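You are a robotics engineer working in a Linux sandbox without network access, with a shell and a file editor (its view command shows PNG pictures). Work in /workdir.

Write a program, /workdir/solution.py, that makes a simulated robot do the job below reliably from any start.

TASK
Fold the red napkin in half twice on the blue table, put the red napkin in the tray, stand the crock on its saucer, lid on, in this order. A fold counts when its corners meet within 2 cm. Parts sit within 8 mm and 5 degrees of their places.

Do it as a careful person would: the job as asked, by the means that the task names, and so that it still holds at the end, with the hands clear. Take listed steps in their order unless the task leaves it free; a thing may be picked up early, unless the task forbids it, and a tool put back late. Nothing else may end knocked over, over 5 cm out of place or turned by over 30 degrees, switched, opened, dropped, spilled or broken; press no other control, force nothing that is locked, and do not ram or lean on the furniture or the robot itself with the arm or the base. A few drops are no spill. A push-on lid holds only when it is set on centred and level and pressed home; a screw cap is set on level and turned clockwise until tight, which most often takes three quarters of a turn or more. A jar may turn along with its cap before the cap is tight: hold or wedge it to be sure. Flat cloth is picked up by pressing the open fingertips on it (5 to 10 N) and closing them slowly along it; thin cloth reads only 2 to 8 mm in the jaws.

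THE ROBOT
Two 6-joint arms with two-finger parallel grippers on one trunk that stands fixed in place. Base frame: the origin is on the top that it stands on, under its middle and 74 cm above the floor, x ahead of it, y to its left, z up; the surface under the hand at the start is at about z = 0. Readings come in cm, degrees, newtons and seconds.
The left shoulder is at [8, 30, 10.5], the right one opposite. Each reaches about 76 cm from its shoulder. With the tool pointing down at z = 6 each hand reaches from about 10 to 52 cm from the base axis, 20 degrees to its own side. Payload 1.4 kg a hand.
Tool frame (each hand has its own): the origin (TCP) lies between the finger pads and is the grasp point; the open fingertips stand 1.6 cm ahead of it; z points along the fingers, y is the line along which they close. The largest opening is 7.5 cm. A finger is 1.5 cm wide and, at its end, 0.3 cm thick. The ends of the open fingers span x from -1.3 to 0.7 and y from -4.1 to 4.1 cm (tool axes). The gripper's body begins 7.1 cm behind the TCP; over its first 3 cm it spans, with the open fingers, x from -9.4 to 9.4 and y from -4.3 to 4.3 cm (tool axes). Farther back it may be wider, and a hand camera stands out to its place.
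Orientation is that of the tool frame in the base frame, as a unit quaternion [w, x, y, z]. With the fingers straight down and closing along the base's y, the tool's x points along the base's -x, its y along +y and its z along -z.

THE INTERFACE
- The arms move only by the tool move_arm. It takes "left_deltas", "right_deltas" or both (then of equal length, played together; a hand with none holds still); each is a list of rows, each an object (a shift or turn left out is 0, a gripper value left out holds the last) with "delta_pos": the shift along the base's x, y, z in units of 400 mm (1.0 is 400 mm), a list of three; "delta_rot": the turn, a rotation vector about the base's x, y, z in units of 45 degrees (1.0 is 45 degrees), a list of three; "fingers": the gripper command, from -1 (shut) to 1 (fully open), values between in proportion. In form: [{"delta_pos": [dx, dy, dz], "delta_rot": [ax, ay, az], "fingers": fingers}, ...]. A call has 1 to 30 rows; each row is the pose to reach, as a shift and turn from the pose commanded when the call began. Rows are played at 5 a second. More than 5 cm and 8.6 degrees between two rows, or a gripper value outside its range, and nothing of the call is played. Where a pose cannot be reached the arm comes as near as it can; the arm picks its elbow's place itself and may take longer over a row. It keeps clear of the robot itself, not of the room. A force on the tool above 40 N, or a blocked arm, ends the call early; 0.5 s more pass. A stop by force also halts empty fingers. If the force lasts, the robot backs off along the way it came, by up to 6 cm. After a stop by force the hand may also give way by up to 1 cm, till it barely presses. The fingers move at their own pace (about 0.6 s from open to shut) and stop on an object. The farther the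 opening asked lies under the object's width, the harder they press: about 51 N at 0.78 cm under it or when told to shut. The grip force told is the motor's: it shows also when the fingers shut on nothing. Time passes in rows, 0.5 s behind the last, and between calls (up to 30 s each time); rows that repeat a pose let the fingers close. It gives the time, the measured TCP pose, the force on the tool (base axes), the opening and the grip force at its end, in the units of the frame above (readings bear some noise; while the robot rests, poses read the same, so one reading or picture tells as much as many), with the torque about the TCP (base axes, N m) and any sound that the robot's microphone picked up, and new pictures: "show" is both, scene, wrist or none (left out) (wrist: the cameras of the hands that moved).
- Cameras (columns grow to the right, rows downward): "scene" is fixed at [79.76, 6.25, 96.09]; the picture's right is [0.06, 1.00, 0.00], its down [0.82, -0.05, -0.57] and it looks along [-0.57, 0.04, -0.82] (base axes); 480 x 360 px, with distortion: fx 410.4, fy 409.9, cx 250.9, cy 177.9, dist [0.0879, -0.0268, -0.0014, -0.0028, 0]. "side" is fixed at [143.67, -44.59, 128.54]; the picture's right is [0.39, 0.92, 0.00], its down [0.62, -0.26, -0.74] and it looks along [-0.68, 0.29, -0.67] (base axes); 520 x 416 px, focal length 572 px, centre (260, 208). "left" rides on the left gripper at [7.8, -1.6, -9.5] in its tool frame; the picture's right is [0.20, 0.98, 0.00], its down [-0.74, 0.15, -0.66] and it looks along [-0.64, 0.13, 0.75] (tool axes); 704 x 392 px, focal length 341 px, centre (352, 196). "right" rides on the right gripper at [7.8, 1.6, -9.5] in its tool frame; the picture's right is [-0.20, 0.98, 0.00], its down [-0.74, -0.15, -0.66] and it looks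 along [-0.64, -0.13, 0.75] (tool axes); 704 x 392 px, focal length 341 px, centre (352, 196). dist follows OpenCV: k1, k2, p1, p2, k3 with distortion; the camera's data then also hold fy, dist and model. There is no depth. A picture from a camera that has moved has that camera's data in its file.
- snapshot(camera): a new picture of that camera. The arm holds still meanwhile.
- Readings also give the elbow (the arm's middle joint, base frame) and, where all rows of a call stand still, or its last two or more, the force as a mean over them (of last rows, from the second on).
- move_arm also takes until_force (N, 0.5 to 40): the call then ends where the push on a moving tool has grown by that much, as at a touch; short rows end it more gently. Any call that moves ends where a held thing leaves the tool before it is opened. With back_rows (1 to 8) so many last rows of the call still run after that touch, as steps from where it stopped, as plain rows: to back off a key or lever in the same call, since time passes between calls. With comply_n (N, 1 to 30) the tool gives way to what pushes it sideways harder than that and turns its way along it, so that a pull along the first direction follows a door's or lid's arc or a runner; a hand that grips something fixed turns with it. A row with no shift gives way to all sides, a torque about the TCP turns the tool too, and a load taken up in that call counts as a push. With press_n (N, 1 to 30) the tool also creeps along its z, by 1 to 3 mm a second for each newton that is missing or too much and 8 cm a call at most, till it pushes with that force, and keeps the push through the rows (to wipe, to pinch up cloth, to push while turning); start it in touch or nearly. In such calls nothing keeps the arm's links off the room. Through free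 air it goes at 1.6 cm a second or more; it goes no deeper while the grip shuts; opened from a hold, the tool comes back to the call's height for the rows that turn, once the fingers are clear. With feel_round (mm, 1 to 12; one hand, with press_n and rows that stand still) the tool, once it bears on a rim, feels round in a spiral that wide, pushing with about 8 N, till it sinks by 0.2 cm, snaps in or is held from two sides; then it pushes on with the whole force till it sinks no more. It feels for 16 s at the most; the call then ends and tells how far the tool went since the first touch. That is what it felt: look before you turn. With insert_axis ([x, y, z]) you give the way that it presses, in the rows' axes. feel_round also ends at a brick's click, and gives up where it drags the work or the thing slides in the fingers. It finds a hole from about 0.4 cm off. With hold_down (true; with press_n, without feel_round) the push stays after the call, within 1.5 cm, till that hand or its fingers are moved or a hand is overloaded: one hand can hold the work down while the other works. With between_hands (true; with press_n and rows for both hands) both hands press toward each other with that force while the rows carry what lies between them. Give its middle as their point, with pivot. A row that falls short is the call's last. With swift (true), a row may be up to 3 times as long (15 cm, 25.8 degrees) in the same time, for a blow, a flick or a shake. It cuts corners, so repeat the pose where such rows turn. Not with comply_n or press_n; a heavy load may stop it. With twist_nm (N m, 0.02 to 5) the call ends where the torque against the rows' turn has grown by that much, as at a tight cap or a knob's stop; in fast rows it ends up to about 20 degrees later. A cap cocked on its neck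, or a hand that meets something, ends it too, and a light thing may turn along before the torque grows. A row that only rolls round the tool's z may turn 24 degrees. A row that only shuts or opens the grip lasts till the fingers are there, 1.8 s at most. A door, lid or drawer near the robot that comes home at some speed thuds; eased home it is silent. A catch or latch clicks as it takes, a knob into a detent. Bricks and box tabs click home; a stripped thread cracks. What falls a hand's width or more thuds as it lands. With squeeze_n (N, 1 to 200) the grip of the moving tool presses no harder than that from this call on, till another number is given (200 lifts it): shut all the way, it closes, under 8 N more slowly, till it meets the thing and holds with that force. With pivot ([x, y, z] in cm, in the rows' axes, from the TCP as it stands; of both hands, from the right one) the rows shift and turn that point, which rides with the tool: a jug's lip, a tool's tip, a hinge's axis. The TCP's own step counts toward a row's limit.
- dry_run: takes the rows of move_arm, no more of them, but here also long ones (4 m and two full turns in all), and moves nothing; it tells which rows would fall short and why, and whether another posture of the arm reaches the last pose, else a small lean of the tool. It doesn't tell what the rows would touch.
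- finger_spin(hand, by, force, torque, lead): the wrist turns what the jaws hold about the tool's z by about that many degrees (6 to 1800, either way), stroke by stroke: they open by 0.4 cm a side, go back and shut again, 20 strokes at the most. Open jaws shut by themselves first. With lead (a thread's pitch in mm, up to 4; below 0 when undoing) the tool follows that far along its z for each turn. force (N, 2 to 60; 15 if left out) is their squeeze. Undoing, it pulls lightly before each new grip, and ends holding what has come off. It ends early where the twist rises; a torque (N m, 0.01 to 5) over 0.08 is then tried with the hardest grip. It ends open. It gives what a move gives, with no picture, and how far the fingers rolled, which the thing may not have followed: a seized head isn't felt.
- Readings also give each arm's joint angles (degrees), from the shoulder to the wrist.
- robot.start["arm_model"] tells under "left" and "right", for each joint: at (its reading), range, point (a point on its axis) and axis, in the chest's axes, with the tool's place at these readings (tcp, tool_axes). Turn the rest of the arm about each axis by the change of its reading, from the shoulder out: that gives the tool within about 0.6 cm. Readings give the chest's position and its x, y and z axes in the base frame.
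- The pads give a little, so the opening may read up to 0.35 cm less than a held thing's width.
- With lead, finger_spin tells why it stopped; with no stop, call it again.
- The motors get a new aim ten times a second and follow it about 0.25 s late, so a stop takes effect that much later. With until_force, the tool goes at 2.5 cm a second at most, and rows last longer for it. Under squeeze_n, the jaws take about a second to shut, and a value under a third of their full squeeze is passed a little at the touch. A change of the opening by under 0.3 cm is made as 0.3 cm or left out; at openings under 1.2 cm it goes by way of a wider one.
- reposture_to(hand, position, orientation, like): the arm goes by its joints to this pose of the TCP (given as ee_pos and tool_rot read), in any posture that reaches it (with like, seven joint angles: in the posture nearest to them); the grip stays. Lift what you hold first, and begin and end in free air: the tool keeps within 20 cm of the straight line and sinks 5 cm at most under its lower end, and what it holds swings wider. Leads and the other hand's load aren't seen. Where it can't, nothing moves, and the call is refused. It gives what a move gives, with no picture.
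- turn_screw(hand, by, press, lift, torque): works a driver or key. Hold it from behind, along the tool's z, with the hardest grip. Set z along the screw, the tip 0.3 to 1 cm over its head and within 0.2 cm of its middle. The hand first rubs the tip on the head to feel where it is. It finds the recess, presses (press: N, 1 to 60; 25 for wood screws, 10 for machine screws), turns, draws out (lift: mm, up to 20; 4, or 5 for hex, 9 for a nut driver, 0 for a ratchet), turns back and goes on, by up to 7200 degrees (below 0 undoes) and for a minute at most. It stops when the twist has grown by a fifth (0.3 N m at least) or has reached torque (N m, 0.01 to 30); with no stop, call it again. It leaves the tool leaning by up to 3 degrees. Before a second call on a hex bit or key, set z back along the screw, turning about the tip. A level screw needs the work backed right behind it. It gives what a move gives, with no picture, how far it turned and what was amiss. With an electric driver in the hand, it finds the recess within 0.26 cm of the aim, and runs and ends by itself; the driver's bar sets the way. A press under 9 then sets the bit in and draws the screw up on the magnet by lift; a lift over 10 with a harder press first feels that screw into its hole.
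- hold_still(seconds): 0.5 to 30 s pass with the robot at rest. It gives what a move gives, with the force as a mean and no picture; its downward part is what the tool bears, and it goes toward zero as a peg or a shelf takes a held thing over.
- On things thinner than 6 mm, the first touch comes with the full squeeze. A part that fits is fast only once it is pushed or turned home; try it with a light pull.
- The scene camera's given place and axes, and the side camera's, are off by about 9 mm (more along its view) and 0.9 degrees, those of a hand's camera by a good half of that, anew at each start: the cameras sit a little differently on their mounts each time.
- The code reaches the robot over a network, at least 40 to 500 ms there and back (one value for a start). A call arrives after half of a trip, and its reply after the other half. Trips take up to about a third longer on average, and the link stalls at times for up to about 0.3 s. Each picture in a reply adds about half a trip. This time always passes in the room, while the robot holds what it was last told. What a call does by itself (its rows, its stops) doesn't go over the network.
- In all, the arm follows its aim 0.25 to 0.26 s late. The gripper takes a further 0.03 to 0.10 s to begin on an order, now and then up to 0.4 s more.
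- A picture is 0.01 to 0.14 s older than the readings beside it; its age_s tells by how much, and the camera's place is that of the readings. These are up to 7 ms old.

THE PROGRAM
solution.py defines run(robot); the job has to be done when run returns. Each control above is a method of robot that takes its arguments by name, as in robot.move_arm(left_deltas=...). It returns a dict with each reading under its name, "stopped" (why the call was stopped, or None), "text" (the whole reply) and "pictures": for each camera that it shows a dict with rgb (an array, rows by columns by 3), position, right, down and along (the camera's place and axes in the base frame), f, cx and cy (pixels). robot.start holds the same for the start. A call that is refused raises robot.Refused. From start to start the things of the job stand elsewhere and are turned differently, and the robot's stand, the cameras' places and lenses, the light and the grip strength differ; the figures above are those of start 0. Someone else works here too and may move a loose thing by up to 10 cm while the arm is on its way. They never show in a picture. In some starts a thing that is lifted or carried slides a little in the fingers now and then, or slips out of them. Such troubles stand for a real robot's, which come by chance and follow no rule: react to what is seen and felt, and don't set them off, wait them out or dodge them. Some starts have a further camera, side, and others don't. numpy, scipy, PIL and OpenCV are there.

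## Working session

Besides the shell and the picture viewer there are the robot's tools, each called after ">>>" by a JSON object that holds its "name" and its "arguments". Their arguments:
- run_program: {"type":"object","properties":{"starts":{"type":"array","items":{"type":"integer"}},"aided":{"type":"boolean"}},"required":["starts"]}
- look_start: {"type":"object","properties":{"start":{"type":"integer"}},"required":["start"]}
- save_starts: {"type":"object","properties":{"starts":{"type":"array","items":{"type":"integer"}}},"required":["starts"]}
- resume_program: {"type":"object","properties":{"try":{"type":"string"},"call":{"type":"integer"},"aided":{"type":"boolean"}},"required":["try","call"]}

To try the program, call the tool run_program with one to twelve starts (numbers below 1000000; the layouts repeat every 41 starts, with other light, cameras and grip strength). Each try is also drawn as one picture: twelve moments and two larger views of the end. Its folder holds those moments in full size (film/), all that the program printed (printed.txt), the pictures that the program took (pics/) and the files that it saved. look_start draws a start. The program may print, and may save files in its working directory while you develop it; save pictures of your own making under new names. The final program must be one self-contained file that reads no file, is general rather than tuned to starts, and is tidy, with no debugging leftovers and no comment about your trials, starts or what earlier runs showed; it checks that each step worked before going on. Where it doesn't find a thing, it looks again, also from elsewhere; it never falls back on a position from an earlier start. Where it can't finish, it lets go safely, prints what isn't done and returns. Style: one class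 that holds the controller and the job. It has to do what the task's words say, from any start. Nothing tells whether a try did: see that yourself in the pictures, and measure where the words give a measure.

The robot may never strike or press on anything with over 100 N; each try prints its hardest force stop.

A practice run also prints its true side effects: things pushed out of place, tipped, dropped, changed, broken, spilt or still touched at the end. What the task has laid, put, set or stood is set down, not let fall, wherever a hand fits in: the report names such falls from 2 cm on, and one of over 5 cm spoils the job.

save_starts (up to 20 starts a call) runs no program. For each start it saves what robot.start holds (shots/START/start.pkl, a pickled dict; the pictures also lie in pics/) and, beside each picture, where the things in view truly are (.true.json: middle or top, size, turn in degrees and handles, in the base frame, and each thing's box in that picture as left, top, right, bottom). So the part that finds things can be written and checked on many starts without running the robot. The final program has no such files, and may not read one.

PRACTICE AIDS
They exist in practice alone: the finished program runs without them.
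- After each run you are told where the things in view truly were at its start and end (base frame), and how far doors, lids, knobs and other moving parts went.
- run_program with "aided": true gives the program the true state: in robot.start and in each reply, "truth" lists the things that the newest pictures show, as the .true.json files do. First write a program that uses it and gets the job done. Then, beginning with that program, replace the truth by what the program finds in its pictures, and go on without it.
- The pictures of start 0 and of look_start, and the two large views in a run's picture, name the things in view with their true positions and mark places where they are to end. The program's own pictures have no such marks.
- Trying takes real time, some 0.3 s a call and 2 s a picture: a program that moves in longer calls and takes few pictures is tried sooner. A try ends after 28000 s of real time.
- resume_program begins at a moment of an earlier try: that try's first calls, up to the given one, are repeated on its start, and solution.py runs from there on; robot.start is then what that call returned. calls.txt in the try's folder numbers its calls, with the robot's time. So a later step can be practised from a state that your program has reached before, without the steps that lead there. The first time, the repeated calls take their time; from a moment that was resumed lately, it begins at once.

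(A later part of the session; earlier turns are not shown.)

View /workdir/tmp/m.png

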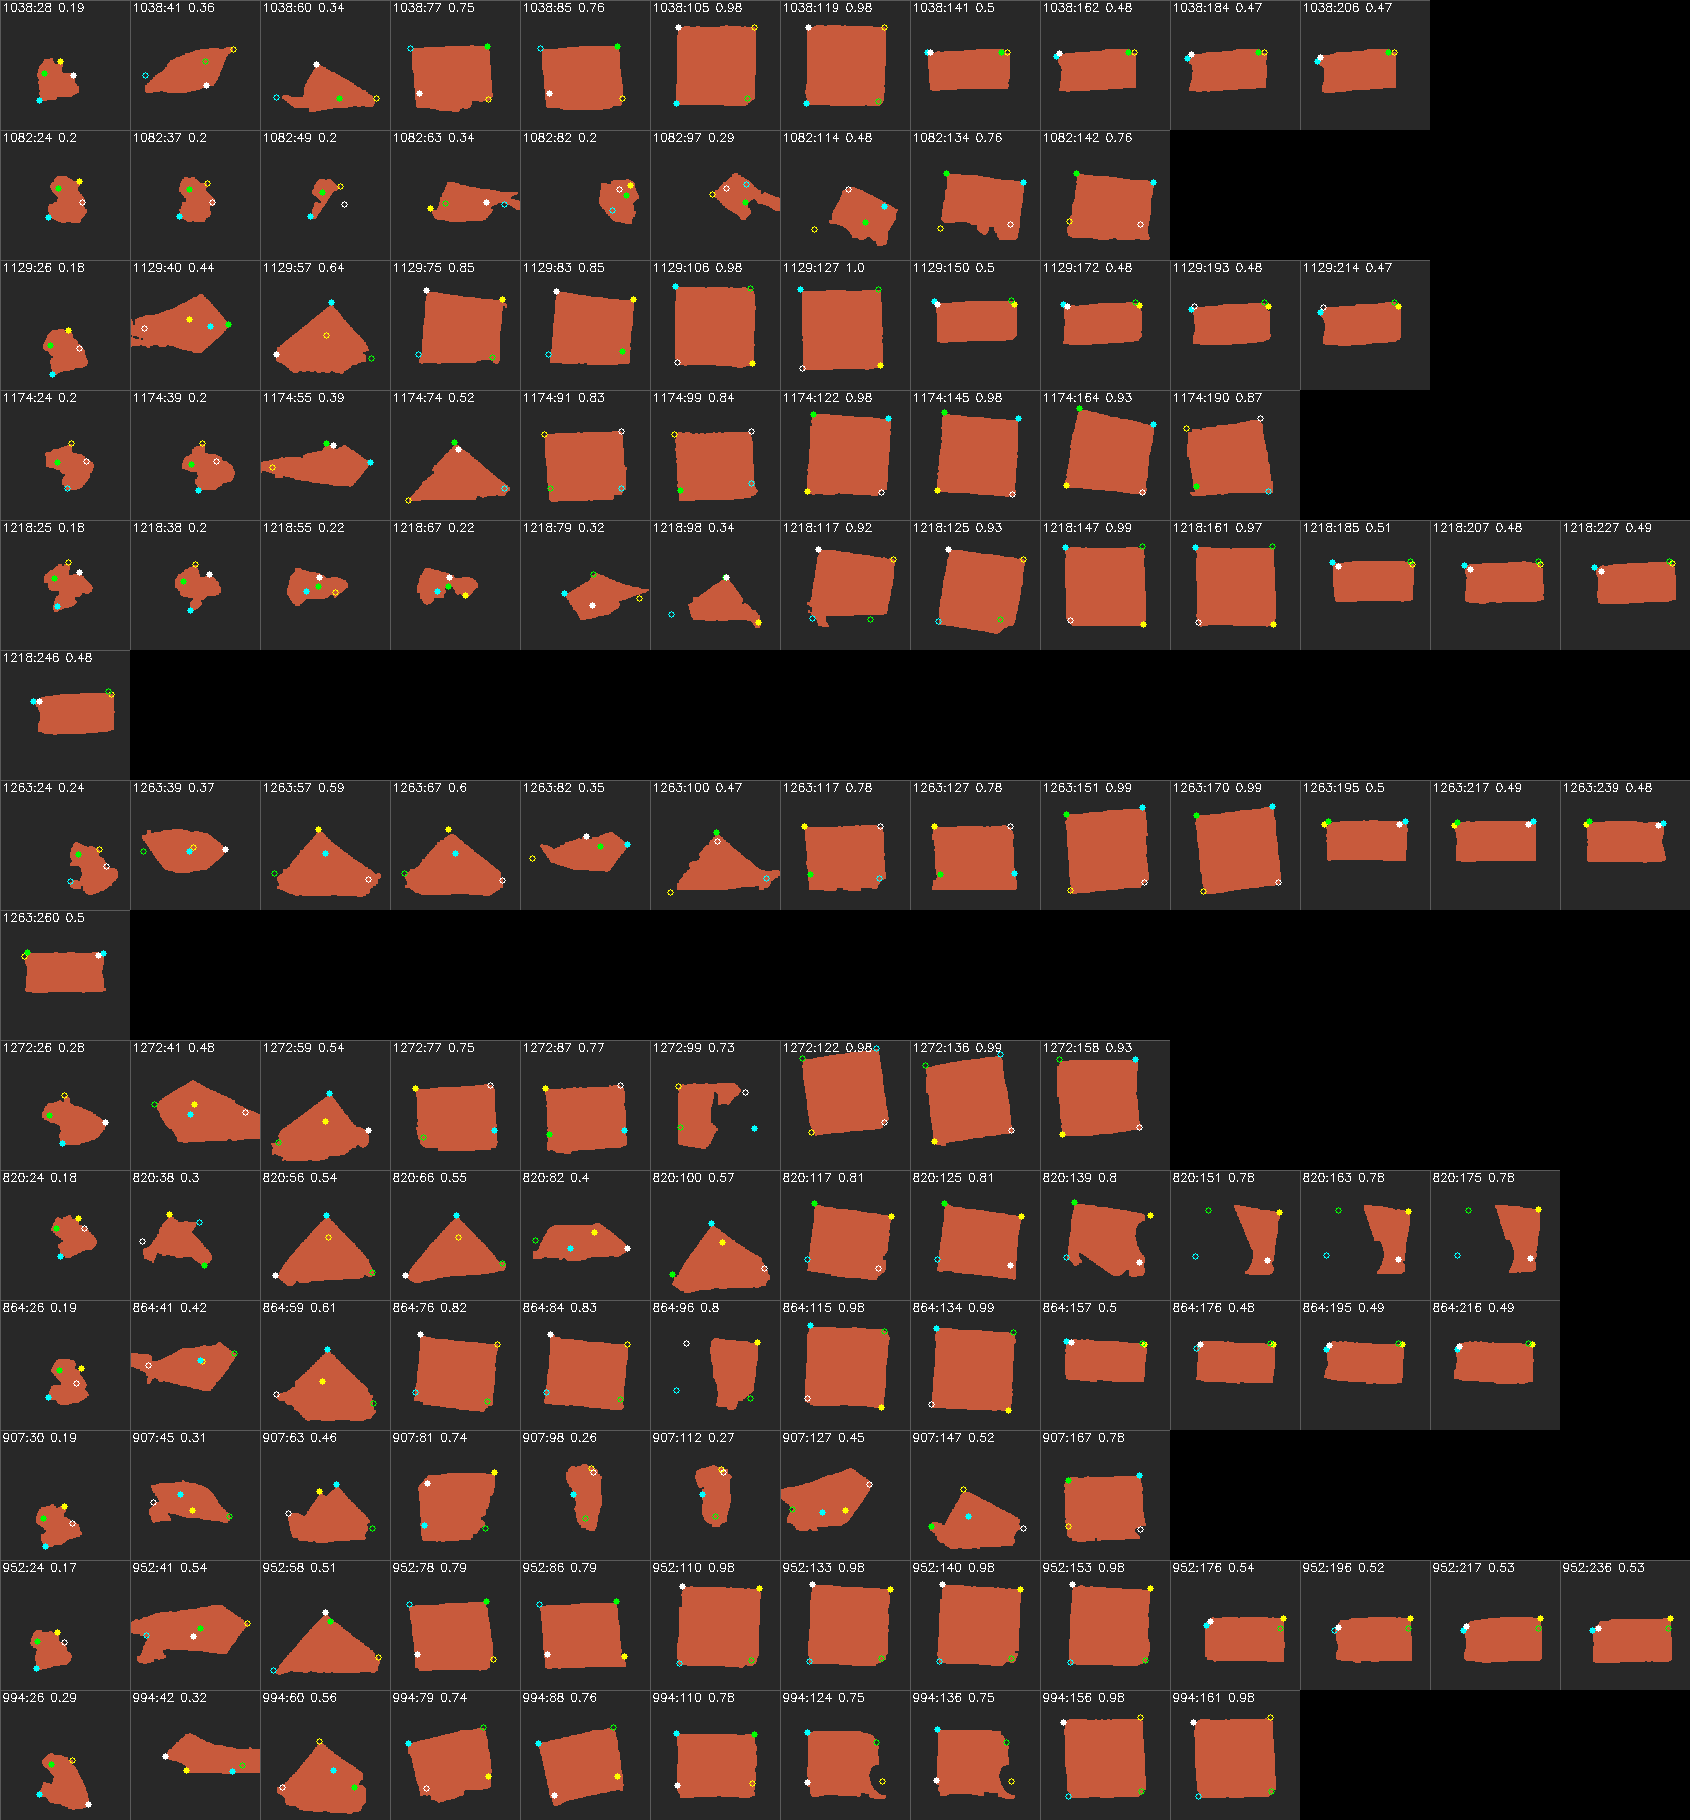

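```bash
cd /workdir; for r in runs/023_start*; do echo == $r; grep -h "P held\|P lies\|P pinched\|lean\|variant\| pinch .* op [46].[05] y" $r/log.txt | sed -n '/variant/,/P lies/p' | head -8 | cut -c1-220; done
```

```text
== runs/023_start1038
[119 187s] variant 6.0 6.0
[125 200s]  pinch right [39.0, 1.0] at [39.19  0.75  0.33] op 6.0 y [-1.0, 0.0, -0.0] z [0.0, 0.3, -1.0] w 1.01 corner 0 at 12.6
[125 200s]  pinch left [39.6, 27.4] at [39.8  27.82  0.11] op 6.0 y [1.0, -0.0, 0.0] z [-0.0, -0.3, -1.0] w 0.2 corner 2 at 11.8
[128 200s]  P pinched (25.4, 39.8) 0-1 [25.2 -2.7] z 0.6 1.7 at [26.3  1.3] 3-2 [23.5 -1.4] z 0.1 0.1 at [28.1 30.8] top 3.3
[131 208s]   P held (2.6, 32.1) 0-1 [-0.2 -2.4] z 1.0 0.1 at [44.2  3.6] 3-2 [ 0.2 -1.3] z 0.2 0.1 at [44.  33.3] top 3.9
[131 208s]   lean [45, 56]
[141 221s]  P lies (2.6, 32.1) 0-1 [-0.2 -2.4] z 1.0 0.1 at [44.2  3.6] 3-2 [ 0.1 -1.4] z 0.2 0.1 at [44.1 33.3] top 1.6
== runs/023_start1082
== runs/023_start1129
[127 199s] variant 6.0 3.6
[134 216s]  pinch right [32.4, -3.3] at [32.48 -3.48  0.37] op 6.0 y [-1.0, -0.0, 0.0] z [-0.0, 0.3, -1.0] w 0.23 corner 0 at 11.8
[134 216s]  pinch left [31.9, 23.6] at [31.98 23.92  0.05] op 6.0 y [1.0, 0.0, -0.0] z [0.0, -0.3, -1.0] w 0.18 corner 3 at 13.5
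[137 216s]  P pinched (26.8, 40.8) 0-1 [-25.3  -1.8] z 0.5 0.7 at [45.8 -4. ] 3-2 [-26.7  -2.2] z 0.7 0.1 at [44.9 26.9] top 3.5
[140 224s]   P held (1.9, 32.0) 0-1 [-1.4 -1.1] z 0.1 0.7 at [43.4 -6. ] 3-2 [-1.3 -1.1] z 0.1 0.1 at [43.1 24.9] top 3.0
[140 224s]   lean [37, 57]
[150 236s]  P lies (2.0, 32.0) 0-1 [-1.5 -1.1] z 0.1 0.7 at [43.5 -6. ] 3-2 [-1.2 -1.2] z 0.1 0.1 at [43.1 24.9] top 2.7
== runs/023_start1174
[145 206s] variant 4.5 6.0
[153 217s]  pinch right [36.3, -10.2] at [ 36.49 -10.68   0.28] op 4.5 y [-1.0, 0.1, 0.0] z [0.0, 0.3, -1.0] w 0.17 corner 3 at 13.8
[153 217s]  pinch left [38.3, 15.7] at [38.74 15.96  0.11] op 4.5 y [1.0, -0.1, -0.0] z [-0.0, -0.3, -1.0] w 0.0 corner 0 at 13.6
[156 217s]  P pinched (30.4, 42.2) 0-1 [-30.5   4.9] z 0.3 0.1 at [55.6 14. ] 3-2 [-26.9   4.5] z 0.7 0.1 at [ 49.3 -15.7] top 2.2
[172 236s]   pinch right [48.4, -14.6] at [ 47.16 -13.08   0.07] op 4.0 y [-0.6, 0.8, 0.0] z [-0.0, 0.0, -1.0] w 0.17 corner 2 at 0.6
[172 236s]   pinch left [54.4, 13.5] at [54.03 11.63 -0.09] op 4.0 y [0.1, 1.0, -0.0] z [0.3, -0.1, -1.0] w 0.17 corner 1 at 0.6
[197 271s]   pinch right [23.6, -10.0] at [25.03 -8.44  0.15] op 4.0 y [-0.6, -0.8, -0.0] z [0.0, 0.0, -1.0] w 0.17 corner 2 at 2.8
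[197 271s]   pinch left [22.0, 19.4] at [23.6  18.13  0.25] op 4.0 y [0.8, -0.6, 0.0] z [0.0, -0.0, -1.0] w 0.17 corner 1 at 2.5
== runs/023_start1218
[161 232s] variant 6.0 4.6
[167 242s]  pinch left [33.6, 4.1] at [33.52  4.44  0.31] op 6.0 y [1.0, -0.0, 0.0] z [-0.0, -0.3, -1.0] w 0.17 corner 3 at 12.9
[167 242s]  pinch right [33.2, -22.5] at [ 33.34 -22.99   0.09] op 6.0 y [-1.0, 0.0, 0.0] z [0.0, 0.3, -1.0] w 0.17 corner 1 at 13.7
[170 242s]  P pinched (27.2, 41.5) 0-1 [-27.2  -0.2] z 0.1 0.5 at [ 46.4 -24.5] 3-2 [-26.2  -0.7] z 1.7 0.1 at [46.4  6.6] top 3.0
[173 250s]   P held (2.6, 31.9) 0-1 [-1.2 -0.8] z 1.1 0.7 at [ 43.2 -27.5] 3-2 [-1.4 -2.2] z 0.1 0.1 at [42.6  3.6] top 3.1
[173 250s]   lean [53, 26]
[185 265s]  P lies (2.6, 31.9) 0-1 [-1.1 -0.8] z 1.1 0.7 at [ 43.2 -27.5] 3-2 [-1.4 -2.2] z 0.1 0.1 at [42.6  3.6] top 1.7
== runs/023_start1263
[170 258s] variant 4.5 3.6
[177 275s]  pinch right [35.1, -4.0] at [35.28 -4.34  0.42] op 4.5 y [-1.0, -0.1, 0.0] z [-0.0, 0.3, -1.0] w 0.2 corner 3 at 12.9
[177 275s]  pinch left [31.7, 22.5] at [32.03 22.95  0.17] op 4.5 y [1.0, 0.1, 0.0] z [0.0, -0.3, -1.0] w 0.18 corner 0 at 13.4
[180 275s]  P pinched (26.8, 41.7) 0-1 [-26.4  -1.7] z 1.0 0.1 at [44.9 25.5] 3-2 [-26.7  -1.8] z 0.6 0.1 at [48.8 -4.9] top 3.4
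[183 283s]   P held (2.5, 32.2) 0-1 [-1.1  1.4] z 0.1 0.1 at [44.6 24.9] 3-2 [-1.1  2.3] z 0.1 0.1 at [44.7 -5.9] top 3.2
[183 283s]   lean [45, 57]
[195 298s]  P lies (2.5, 32.3) 0-1 [-1.   1.4] z 0.2 0.1 at [44.5 25. ] 3-2 [-1.1  2.3] z 0.1 0.1 at [44.7 -5.9] top 1.8
== runs/023_start1272
[136 221s] variant 6.0 6.0
[143 240s]  pinch left [33.2, -11.1] at [ 33.11 -10.78   0.94] op 6.0 y [1.0, 0.2, 0.0] z [0.0, -0.3, -1.0] w 0.0 corner 0 at 12.7
[143 240s]  pinch right [37.2, -37.4] at [ 37.36 -37.78   0.21] op 6.0 y [1.0, 0.2, -0.0] z [-0.0, 0.3, -1.0] w 0.22 corner 3 at 13.8
[146 240s]  P pinched (29.9, 42.1) 0-1 [-29.9  -1. ] z 0.1 0.6 at [50.7 -9.1] 3-2 [-27.1  -1.5] z 0.8 0.2 at [ 50.8 -39.6] top 2.9
[166 269s]   pinch left [49.1, -9.7] at [ 47.93 -10.78   0.82] op 4.0 y [0.9, 0.4, -0.1] z [0.2, -0.5, -0.8] w 0.17 corner 1 at 0.5
[166 269s]   pinch right [49.9, -38.5] at [ 48.33 -37.37  -0.04] op 4.0 y [0.7, -0.7, -0.0] z [0.0, 0.1, -1.0] w 0.21 corner 2 at 0.3
== runs/023_start820
== runs/023_start864
[134 225s] variant 6.0 3.6
[141 243s]  pinch right [30.9, -3.7] at [31.01 -3.92  0.32] op 6.0 y [-1.0, 0.1, 0.0] z [0.0, 0.3, -1.0] w 0.18 corner 0 at 12.5
[141 243s]  pinch left [32.3, 22.9] at [32.3  23.37  0.15] op 6.0 y [1.0, -0.1, -0.0] z [-0.0, -0.3, -1.0] w 0.18 corner 2 at 11.7
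[144 243s]  P pinched (25.6, 39.5) 0-1 [-25.6   0.6] z 0.1 0.7 at [43.8 -5.4] 3-2 [-24.3   0.1] z 1.4 0.2 at [43.6 25.4] top 3.7
[147 252s]   P held (2.4, 31.5) 0-1 [-0.2 -0.8] z 0.2 0.8 at [41.6 -6.3] 3-2 [-0.3 -2.4] z 0.1 0.3 at [42.4 24.4] top 3.1
[147 252s]   lean [35, 47]
[157 268s]  P lies (2.4, 31.4) 0-1 [-0.3 -0.8] z 0.2 0.7 at [41.7 -6.3] 3-2 [-0.5 -2.3] z 0.1 0.3 at [42.5 24.3] top 1.6
== runs/023_start907
== runs/023_start952
[153 231s] variant 6.0 4.6
[160 247s]  pinch right [37.0, -14.5] at [ 37.48 -14.5    0.16] op 6.0 y [-1.0, 0.0, -0.0] z [0.0, 0.3, -1.0] w 0.16 corner 1 at 11.0
[160 247s]  pinch left [38.0, 12.0] at [38.11 12.5   0.16] op 6.0 y [1.0, -0.0, -0.0] z [-0.0, -0.3, -1.0] w 0.19 corner 2 at 12.2
[163 247s]  P pinched (27.6, 41.4) 0-1 [25.6 -2.3] z 0.1 1.0 at [ 26.2 -15.7] 3-2 [27.6 -0.8] z 0.1 0.4 at [25.7 14.1] top 3.2
[166 254s]   P held (4.5, 31.1) 0-1 [ 4.4 -0.8] z 0.1 0.7 at [ 36.1 -18.3] 3-2 [ 1.5 -1.7] z 0.1 0.1 at [37.6 11.9] top 3.4
[166 254s]   lean [57, 49]
[176 267s]  P lies (4.4, 31.0) 0-1 [ 4.3 -0.9] z 0.1 0.8 at [ 36.1 -18.2] 3-2 [ 1.5 -1.6] z 0.1 0.1 at [37.6 11.8] top 1.8
== runs/023_start994
```

```bash
cd /workdir; grep -h "FOLD\|NEAT\|TRAY" runs/018_start*/log.txt runs/017_start*/log.txt runs/016_start*/log.txt | cut -c1-100 | head -90 | paste - - - ; sed -n '/# ---.* folding/,$p' dev_bak018/p6_fold.py | head -120
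```

```text
[183 266s]  NEAT yes (1.4, 30.5)	[183 266s] FOLD1 (1.4, 30.5)	[249 356s]  NEAT yes (3.3, 3.7)
[249 356s] FOLD2 (3.3, 3.7)	[283 405s]  NEAT no (3.9, 5.0)	[192 265s]  NEAT yes (2.6, 31.1)
[192 265s] FOLD1 (2.6, 31.1)	[254 350s]  NEAT yes (1.7, 2.1)	[254 350s] FOLD2 (1.7, 2.1)
[284 399s]  NEAT no (4.0, 5.2)	[284 399s] TRAY (4.0, 5.2) [32.1, 70.2, 1.4] [33.0, 70.0, 1.1]	[393 578s]  NEAT no (3.4, 31.1)
[393 578s] FOLD1 (3.4, 31.1)	[462 674s]  NEAT yes (2.0, 2.9)	[462 674s] FOLD2 (2.0, 2.9)
[488 715s]  NEAT no (19.6, 20.1)	[177 247s]  NEAT yes (3.0, 30.6)	[177 247s] FOLD1 (3.0, 30.6)
[244 332s]  NEAT yes (11.9, 12.1)	[244 332s] FOLD2 (11.9, 12.1)	[413 577s]  NEAT yes (3.2, 30.1)
[413 577s] FOLD1 (3.2, 30.1)	[486 673s]  NEAT yes (2.8, 3.7)	[486 673s] FOLD2 (2.8, 3.7)
[527 741s]  NEAT no (5.3, 28.3)	[390 546s]  NEAT yes (2.9, 30.5)	[390 546s] FOLD1 (2.9, 30.5)
[452 628s]  NEAT yes (1.9, 2.0)	[452 628s] FOLD2 (1.9, 2.0)	[480 671s]  NEAT no (4.3, 4.5)
[217 302s]  NEAT no (3.4, 30.5)	[217 302s] FOLD1 (3.4, 30.5)	[285 394s]  NEAT yes (2.3, 4.0)
[285 394s] FOLD2 (2.3, 4.0)	[313 431s]  NEAT no (2.8, 3.7)	[313 431s] TRAY (2.8, 3.7) [36.9, 46.3, 1.4] [37.0, 47.1, 1.1]
[173 240s]  NEAT no (9.4, 34.4)	[173 240s] FOLD1 (9.4, 34.4)	[179 277s]  NEAT no (1.2, 30.3)
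[179 277s] FOLD1 (1.2, 30.3)	[222 335s]  NEAT no (2.0, 2.2)	[222 335s] FOLD2 (2.0, 2.2)
[238 367s]  NEAT yes (1.8, 2.1)	[238 367s] TRAY (1.8, 2.1) [38.0, 43.3, 1.1] [38.0, 45.0, 1.1]	[172 255s]  NEAT yes (0.9, 30.9)
[172 255s] FOLD1 (0.9, 30.9)	[208 308s]  NEAT yes (0.9, 1.3)	[208 308s] FOLD2 (0.9, 1.3)
[226 343s]  NEAT no (2.1, 5.8)	[226 343s] TRAY (2.1, 5.8) [35.0, 39.4, 2.0] [33.0, 40.0, 1.1]	[184 288s]  NEAT yes (2.3, 30.4)
[184 288s] FOLD1 (2.3, 30.4)	[191 293s]  NEAT no (1.5, 29.5)	[191 293s] FOLD1 (1.5, 29.5)
[221 337s]  NEAT yes (1.5, 1.7)	[221 337s] FOLD2 (1.5, 1.7)	[240 373s]  NEAT no (1.4, 2.0)
[240 373s] TRAY (1.4, 2.0) [39.3, 4.8, 1.0] [38.0, 5.0, 1.1]	[261 478s]  NEAT no (2.3, 30.6)	[261 478s] FOLD1 (2.3, 30.6)
[299 541s]  NEAT yes (2.4, 5.5)	[299 541s] FOLD2 (2.4, 5.5)	[146 266s]  NEAT yes (0.8, 29.9)
[146 266s] FOLD1 (0.8, 29.9)	[196 402s]  NEAT yes (2.0, 30.5)	[196 402s] FOLD1 (2.0, 30.5)
[237 476s]  NEAT no (16.0, 17.3)	[237 476s] FOLD2 (16.0, 17.3)	[166 251s]  NEAT no (2.0, 29.6)
[166 251s] FOLD1 (2.0, 29.6)	[310 469s]  NEAT yes (1.1, 29.8)	[310 469s] FOLD1 (1.1, 29.8)
[347 517s]  NEAT yes (1.1, 1.6)	[347 517s] FOLD2 (1.1, 1.6)	[365 549s]  NEAT yes (2.1, 2.4)
[365 549s] TRAY (2.1, 2.4) [33.5, 39.2, 1.0] [33.0, 40.0, 1.1]	[195 308s]  NEAT no (2.3, 30.6)	[195 308s] FOLD1 (2.3, 30.6)
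[237 368s]  NEAT yes (3.4, 3.9)	[237 368s] FOLD2 (3.4, 3.9)	[157 297s]  NEAT yes (1.5, 29.9)
[157 297s] FOLD1 (1.5, 29.9)	[156 258s] FOLD1 (5.2, 31.0)	[177 296s] FOLD2 (2.7, 4.8)
[300 463s] FOLD1 (5.0, 31.4)	[161 253s] FOLD1 (2.6, 31.0)	[184 291s] FOLD2 (2.6, 3.3)
[201 320s] TRAY (2.6, 3.5) [37.8, 35.2, 1.0] [38.0, 35.0, 1.1]	[203 354s] FOLD1 (3.7, 31.9)	[226 392s] FOLD2 (4.1, 5.8)
    # ------------------------------------------------------------ folding

    OPENING, ROUTE, HEIGHT = 4.0, None, 2.3

    def drawn(self, before, ends):
        """Where two corners have got to since a picture of the scene; None if they are not seen."""
        after = self.look("scene")
        found = [drift(before, after, p) for p in ends]
        fit, shift = max(found, key=lambda f: f[0])
        return None if fit < 0.8 else ends + [s if f > 0.8 and np.linalg.norm(s - shift) < 1.9 else shift for f, s in found]

    def carry_over(self, spots, before, starts, ends, short):
        """Carry the side between the corners starts, pinched at these spots, over to that between the ends.

        The ends lay there in the picture before. Each spot is let go above its mirror image, or so much short of it.
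        """
        def goals(now):
            offsets = [square_to(starts, way) @ (spots[h][:2] - starts[k]) for k, h in enumerate(hands)]
            return {h: now[k] + (offsets[k] * (1, -1) - (0, short)) @ square_to(now, way) for k, h in enumerate(hands)}

        def poses(hand, goal, stops):
            """The tool's x turns over with the cloth, but is kept from standing steeply."""
            start, x = spots[hand][:2], first[hand]
            half, level = np.linalg.norm(goal - start) / 2, np.sign(x @ axis) * abs(x[:2] @ way) ** 3 * axis
            return [(vec(*(start + s * (goal - start)), max(z * half, self.HEIGHT)),
                     aligned(turn(axis, slope) @ x + math.sin(math.radians(slope)) * level, turn(axis, 30 * s) @ -UP))
                    for s, z, slope in stops]
        hands = [h for h in HANDS if h in spots]
        way = square_to(starts + ends, ends.mean(0) - starts.mean(0))[1]
        axis = np.cross(UP, vec(*way, 0))
        first = {h: unit(self.pose(h)[1][:, 0] * (1, 1, 0)) for h in hands}
        now = self.drawn(before, ends)
        if now is None:
            raise Unfinished("the napkin has left its place")
        self.carry({h: poses(h, goal, ((0.2, 0.45, 60), (0.5, 0.9, 90))) for h, goal in goals(now).items()}, step=2.2)
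        later = self.drawn(before, ends)
        now = now if later is None else later
        ways = {h: poses(h, goal, ((0.75, 0.52, 120), (0.9, 0.25, 155), (1, 0, 180))) for h, goal in goals(now).items()}
        self.carry(ways, step=2.2)
        turns = {h: self.true(h, self.aimed(h))[1] for h in hands}
        self.settle({h: (ways[h][-1][0] - 1.6 * R[:, 2], R) for h, R in turns.items()}, tries=2)
        self.release(hands)
        return now

    def release(self, hands):
        self.let_go(hands, 3.0)

    def folded(self, middle, ahead, length, height):
        """The outline and the corners of the folded napkin."""
        shape = self.map_napkin(HANDS, ring(middle, 0.4 * length + 4, height), sharp=6.0)
        return shape, corners(shape, ahead)

    def check(self, shape, box, length):
        if np.abs(sides(box) - (SIDE / 2, length, SIDE / 2, length)).max() > 1.3 or ragged(shape.rim, box) > 1.0:
            raise Unfinished("the napkin's corners do not meet")

    def fold_once(self, box, grips):
        """Carry the near corners of the flat napkin over to the far ones; its corners then."""
        way = unit(box[0] + box[3] - box[1] - box[2])
        middle = box.mean(0) + SIDE / 4 * way
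        self.rest(*HANDS)
        before = self.look("scene")
        self.carry_over(self.take_side(grips), before, box[list(NEAR)], box[list(FAR)], 0.3 * self.HEIGHT)
        self.loose = box[FAR[HANDS.index(self.near)]]
        shape, box = self.folded(middle, way, SIDE, 0.6)
        self.check(shape, box, SIDE)
        return box

    def second_folds(self, box, shifts):
        """Ways to fold the doubled napkin after shifting it, best first: shift, hand, grip, and the corners of both ends."""
        def strain(hand, point):
            return max(0, abs(np.linalg.norm(point - BASE[hand]) - 33) - 9)
        options, taker = [], self.nearer_hand("tray")
        for n, shift in enumerate(shifts):
            edge = border(box + shift)
            passing = min(self.clearance(border(box + s * shift)).min() for s in (0.25, 0.5, 0.75, 1))
            if not shift.any() or passing > min(0.5, self.clearance(border(box)).min() - 1) and self.margin(edge) > 0:
                cost = 3 * max(0, 3.5 - self.clearance(edge).min()) + 0.1 * np.linalg.norm(shift) + 2 * shift.any()
                for ks in ([0, 1, 3, 2], [3, 2, 0, 1]):
                    start, end = (box[ks] + shift).reshape(2, 2, 2)
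                    cramped = max(0, 3 - min(self.clearance(end[0]), self.margin(end[0])))
                    onward = strain(taker, end[0]) + 0.2 * np.linalg.norm(end[0] - self.places["tray"][:2]) + 3 * cramped
                    options += [(cost + strain(h, start.mean(0)) + strain(h, end.mean(0)) + onward, n, h, ks) for h in HANDS]
        for _, n, hand, ks in sorted(options)[:60]:
            start, end = (box[ks] + shifts[n]).reshape(2, 2, 2)
            way, rested = square_to(start, end[0] - start[0])[1], REST[OTHER[hand]]
            grip = self.edge_grip(hand, start.mean(0), way, 6.0, 2, other=rested, askew=10)
            if grip and self.stance(hand, end.mean(0) - 4 * way, way, 3.0, rested, askew=10) is not None:
                yield shifts[n], hand, grip, start, end

    def shove(self, box, shift):
        """Slide the folded napkin over the table with the fingertips; by how much."""
        point, across = box.mean(0) + 2.5 * unit(shift), unit(box[0] - box[3])
        for hand in sorted(HANDS, key=lambda h: np.linalg.norm(point - BASE[h])):
            R = self.stance(hand, point, across, 7.5, REST[OTHER[hand]], askew=30)
            if R is not None:
                self.rest(OTHER[hand])
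                depth = self.press({hand: Grip(point, R, across)}, 7.5)[hand]
                self.nudge({hand: vec(*shift, 0)}, step=1.2)
                self.nudge({hand: (7 + depth) * UP})
                self.loose = self.loose + shift
                return shift
        return 0 * shift

    def fold_again(self, box):
        """Carry one end of the doubled napkin over to the other; the corners then, the open one first."""
        axes = square_to(box[[0, 3]], box[0] - box[1])
        shifts = [vec(aside, -ahead) @ axes for ahead in range(0, 17, 2) for aside in range(-8, 9, 2)]
        shift = next(self.second_folds(box, shifts), [np.zeros(2)])[0]
        if shift.any():
            box = self.folded(box.mean(0) + self.shove(box, shift), axes[1], SIDE, 0.6)[1]
        self.smooth(box, FAR)
        box = self.folded(box.mean(0), box[0] - box[1], SIDE, 0.6)[1]
        _, hand, grip, start, end = next(self.second_folds(box, [np.zeros(2)]), [None] * 5)
        if hand is None:
            raise Unfinished("the doubled napkin is out of reach")
        self.rest(*HANDS)
        before = self.look("scene")
        spots = self.pinch({hand: grip}, 6.0, within=0.15)
        if self.width(hand) <= 0.11:
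```

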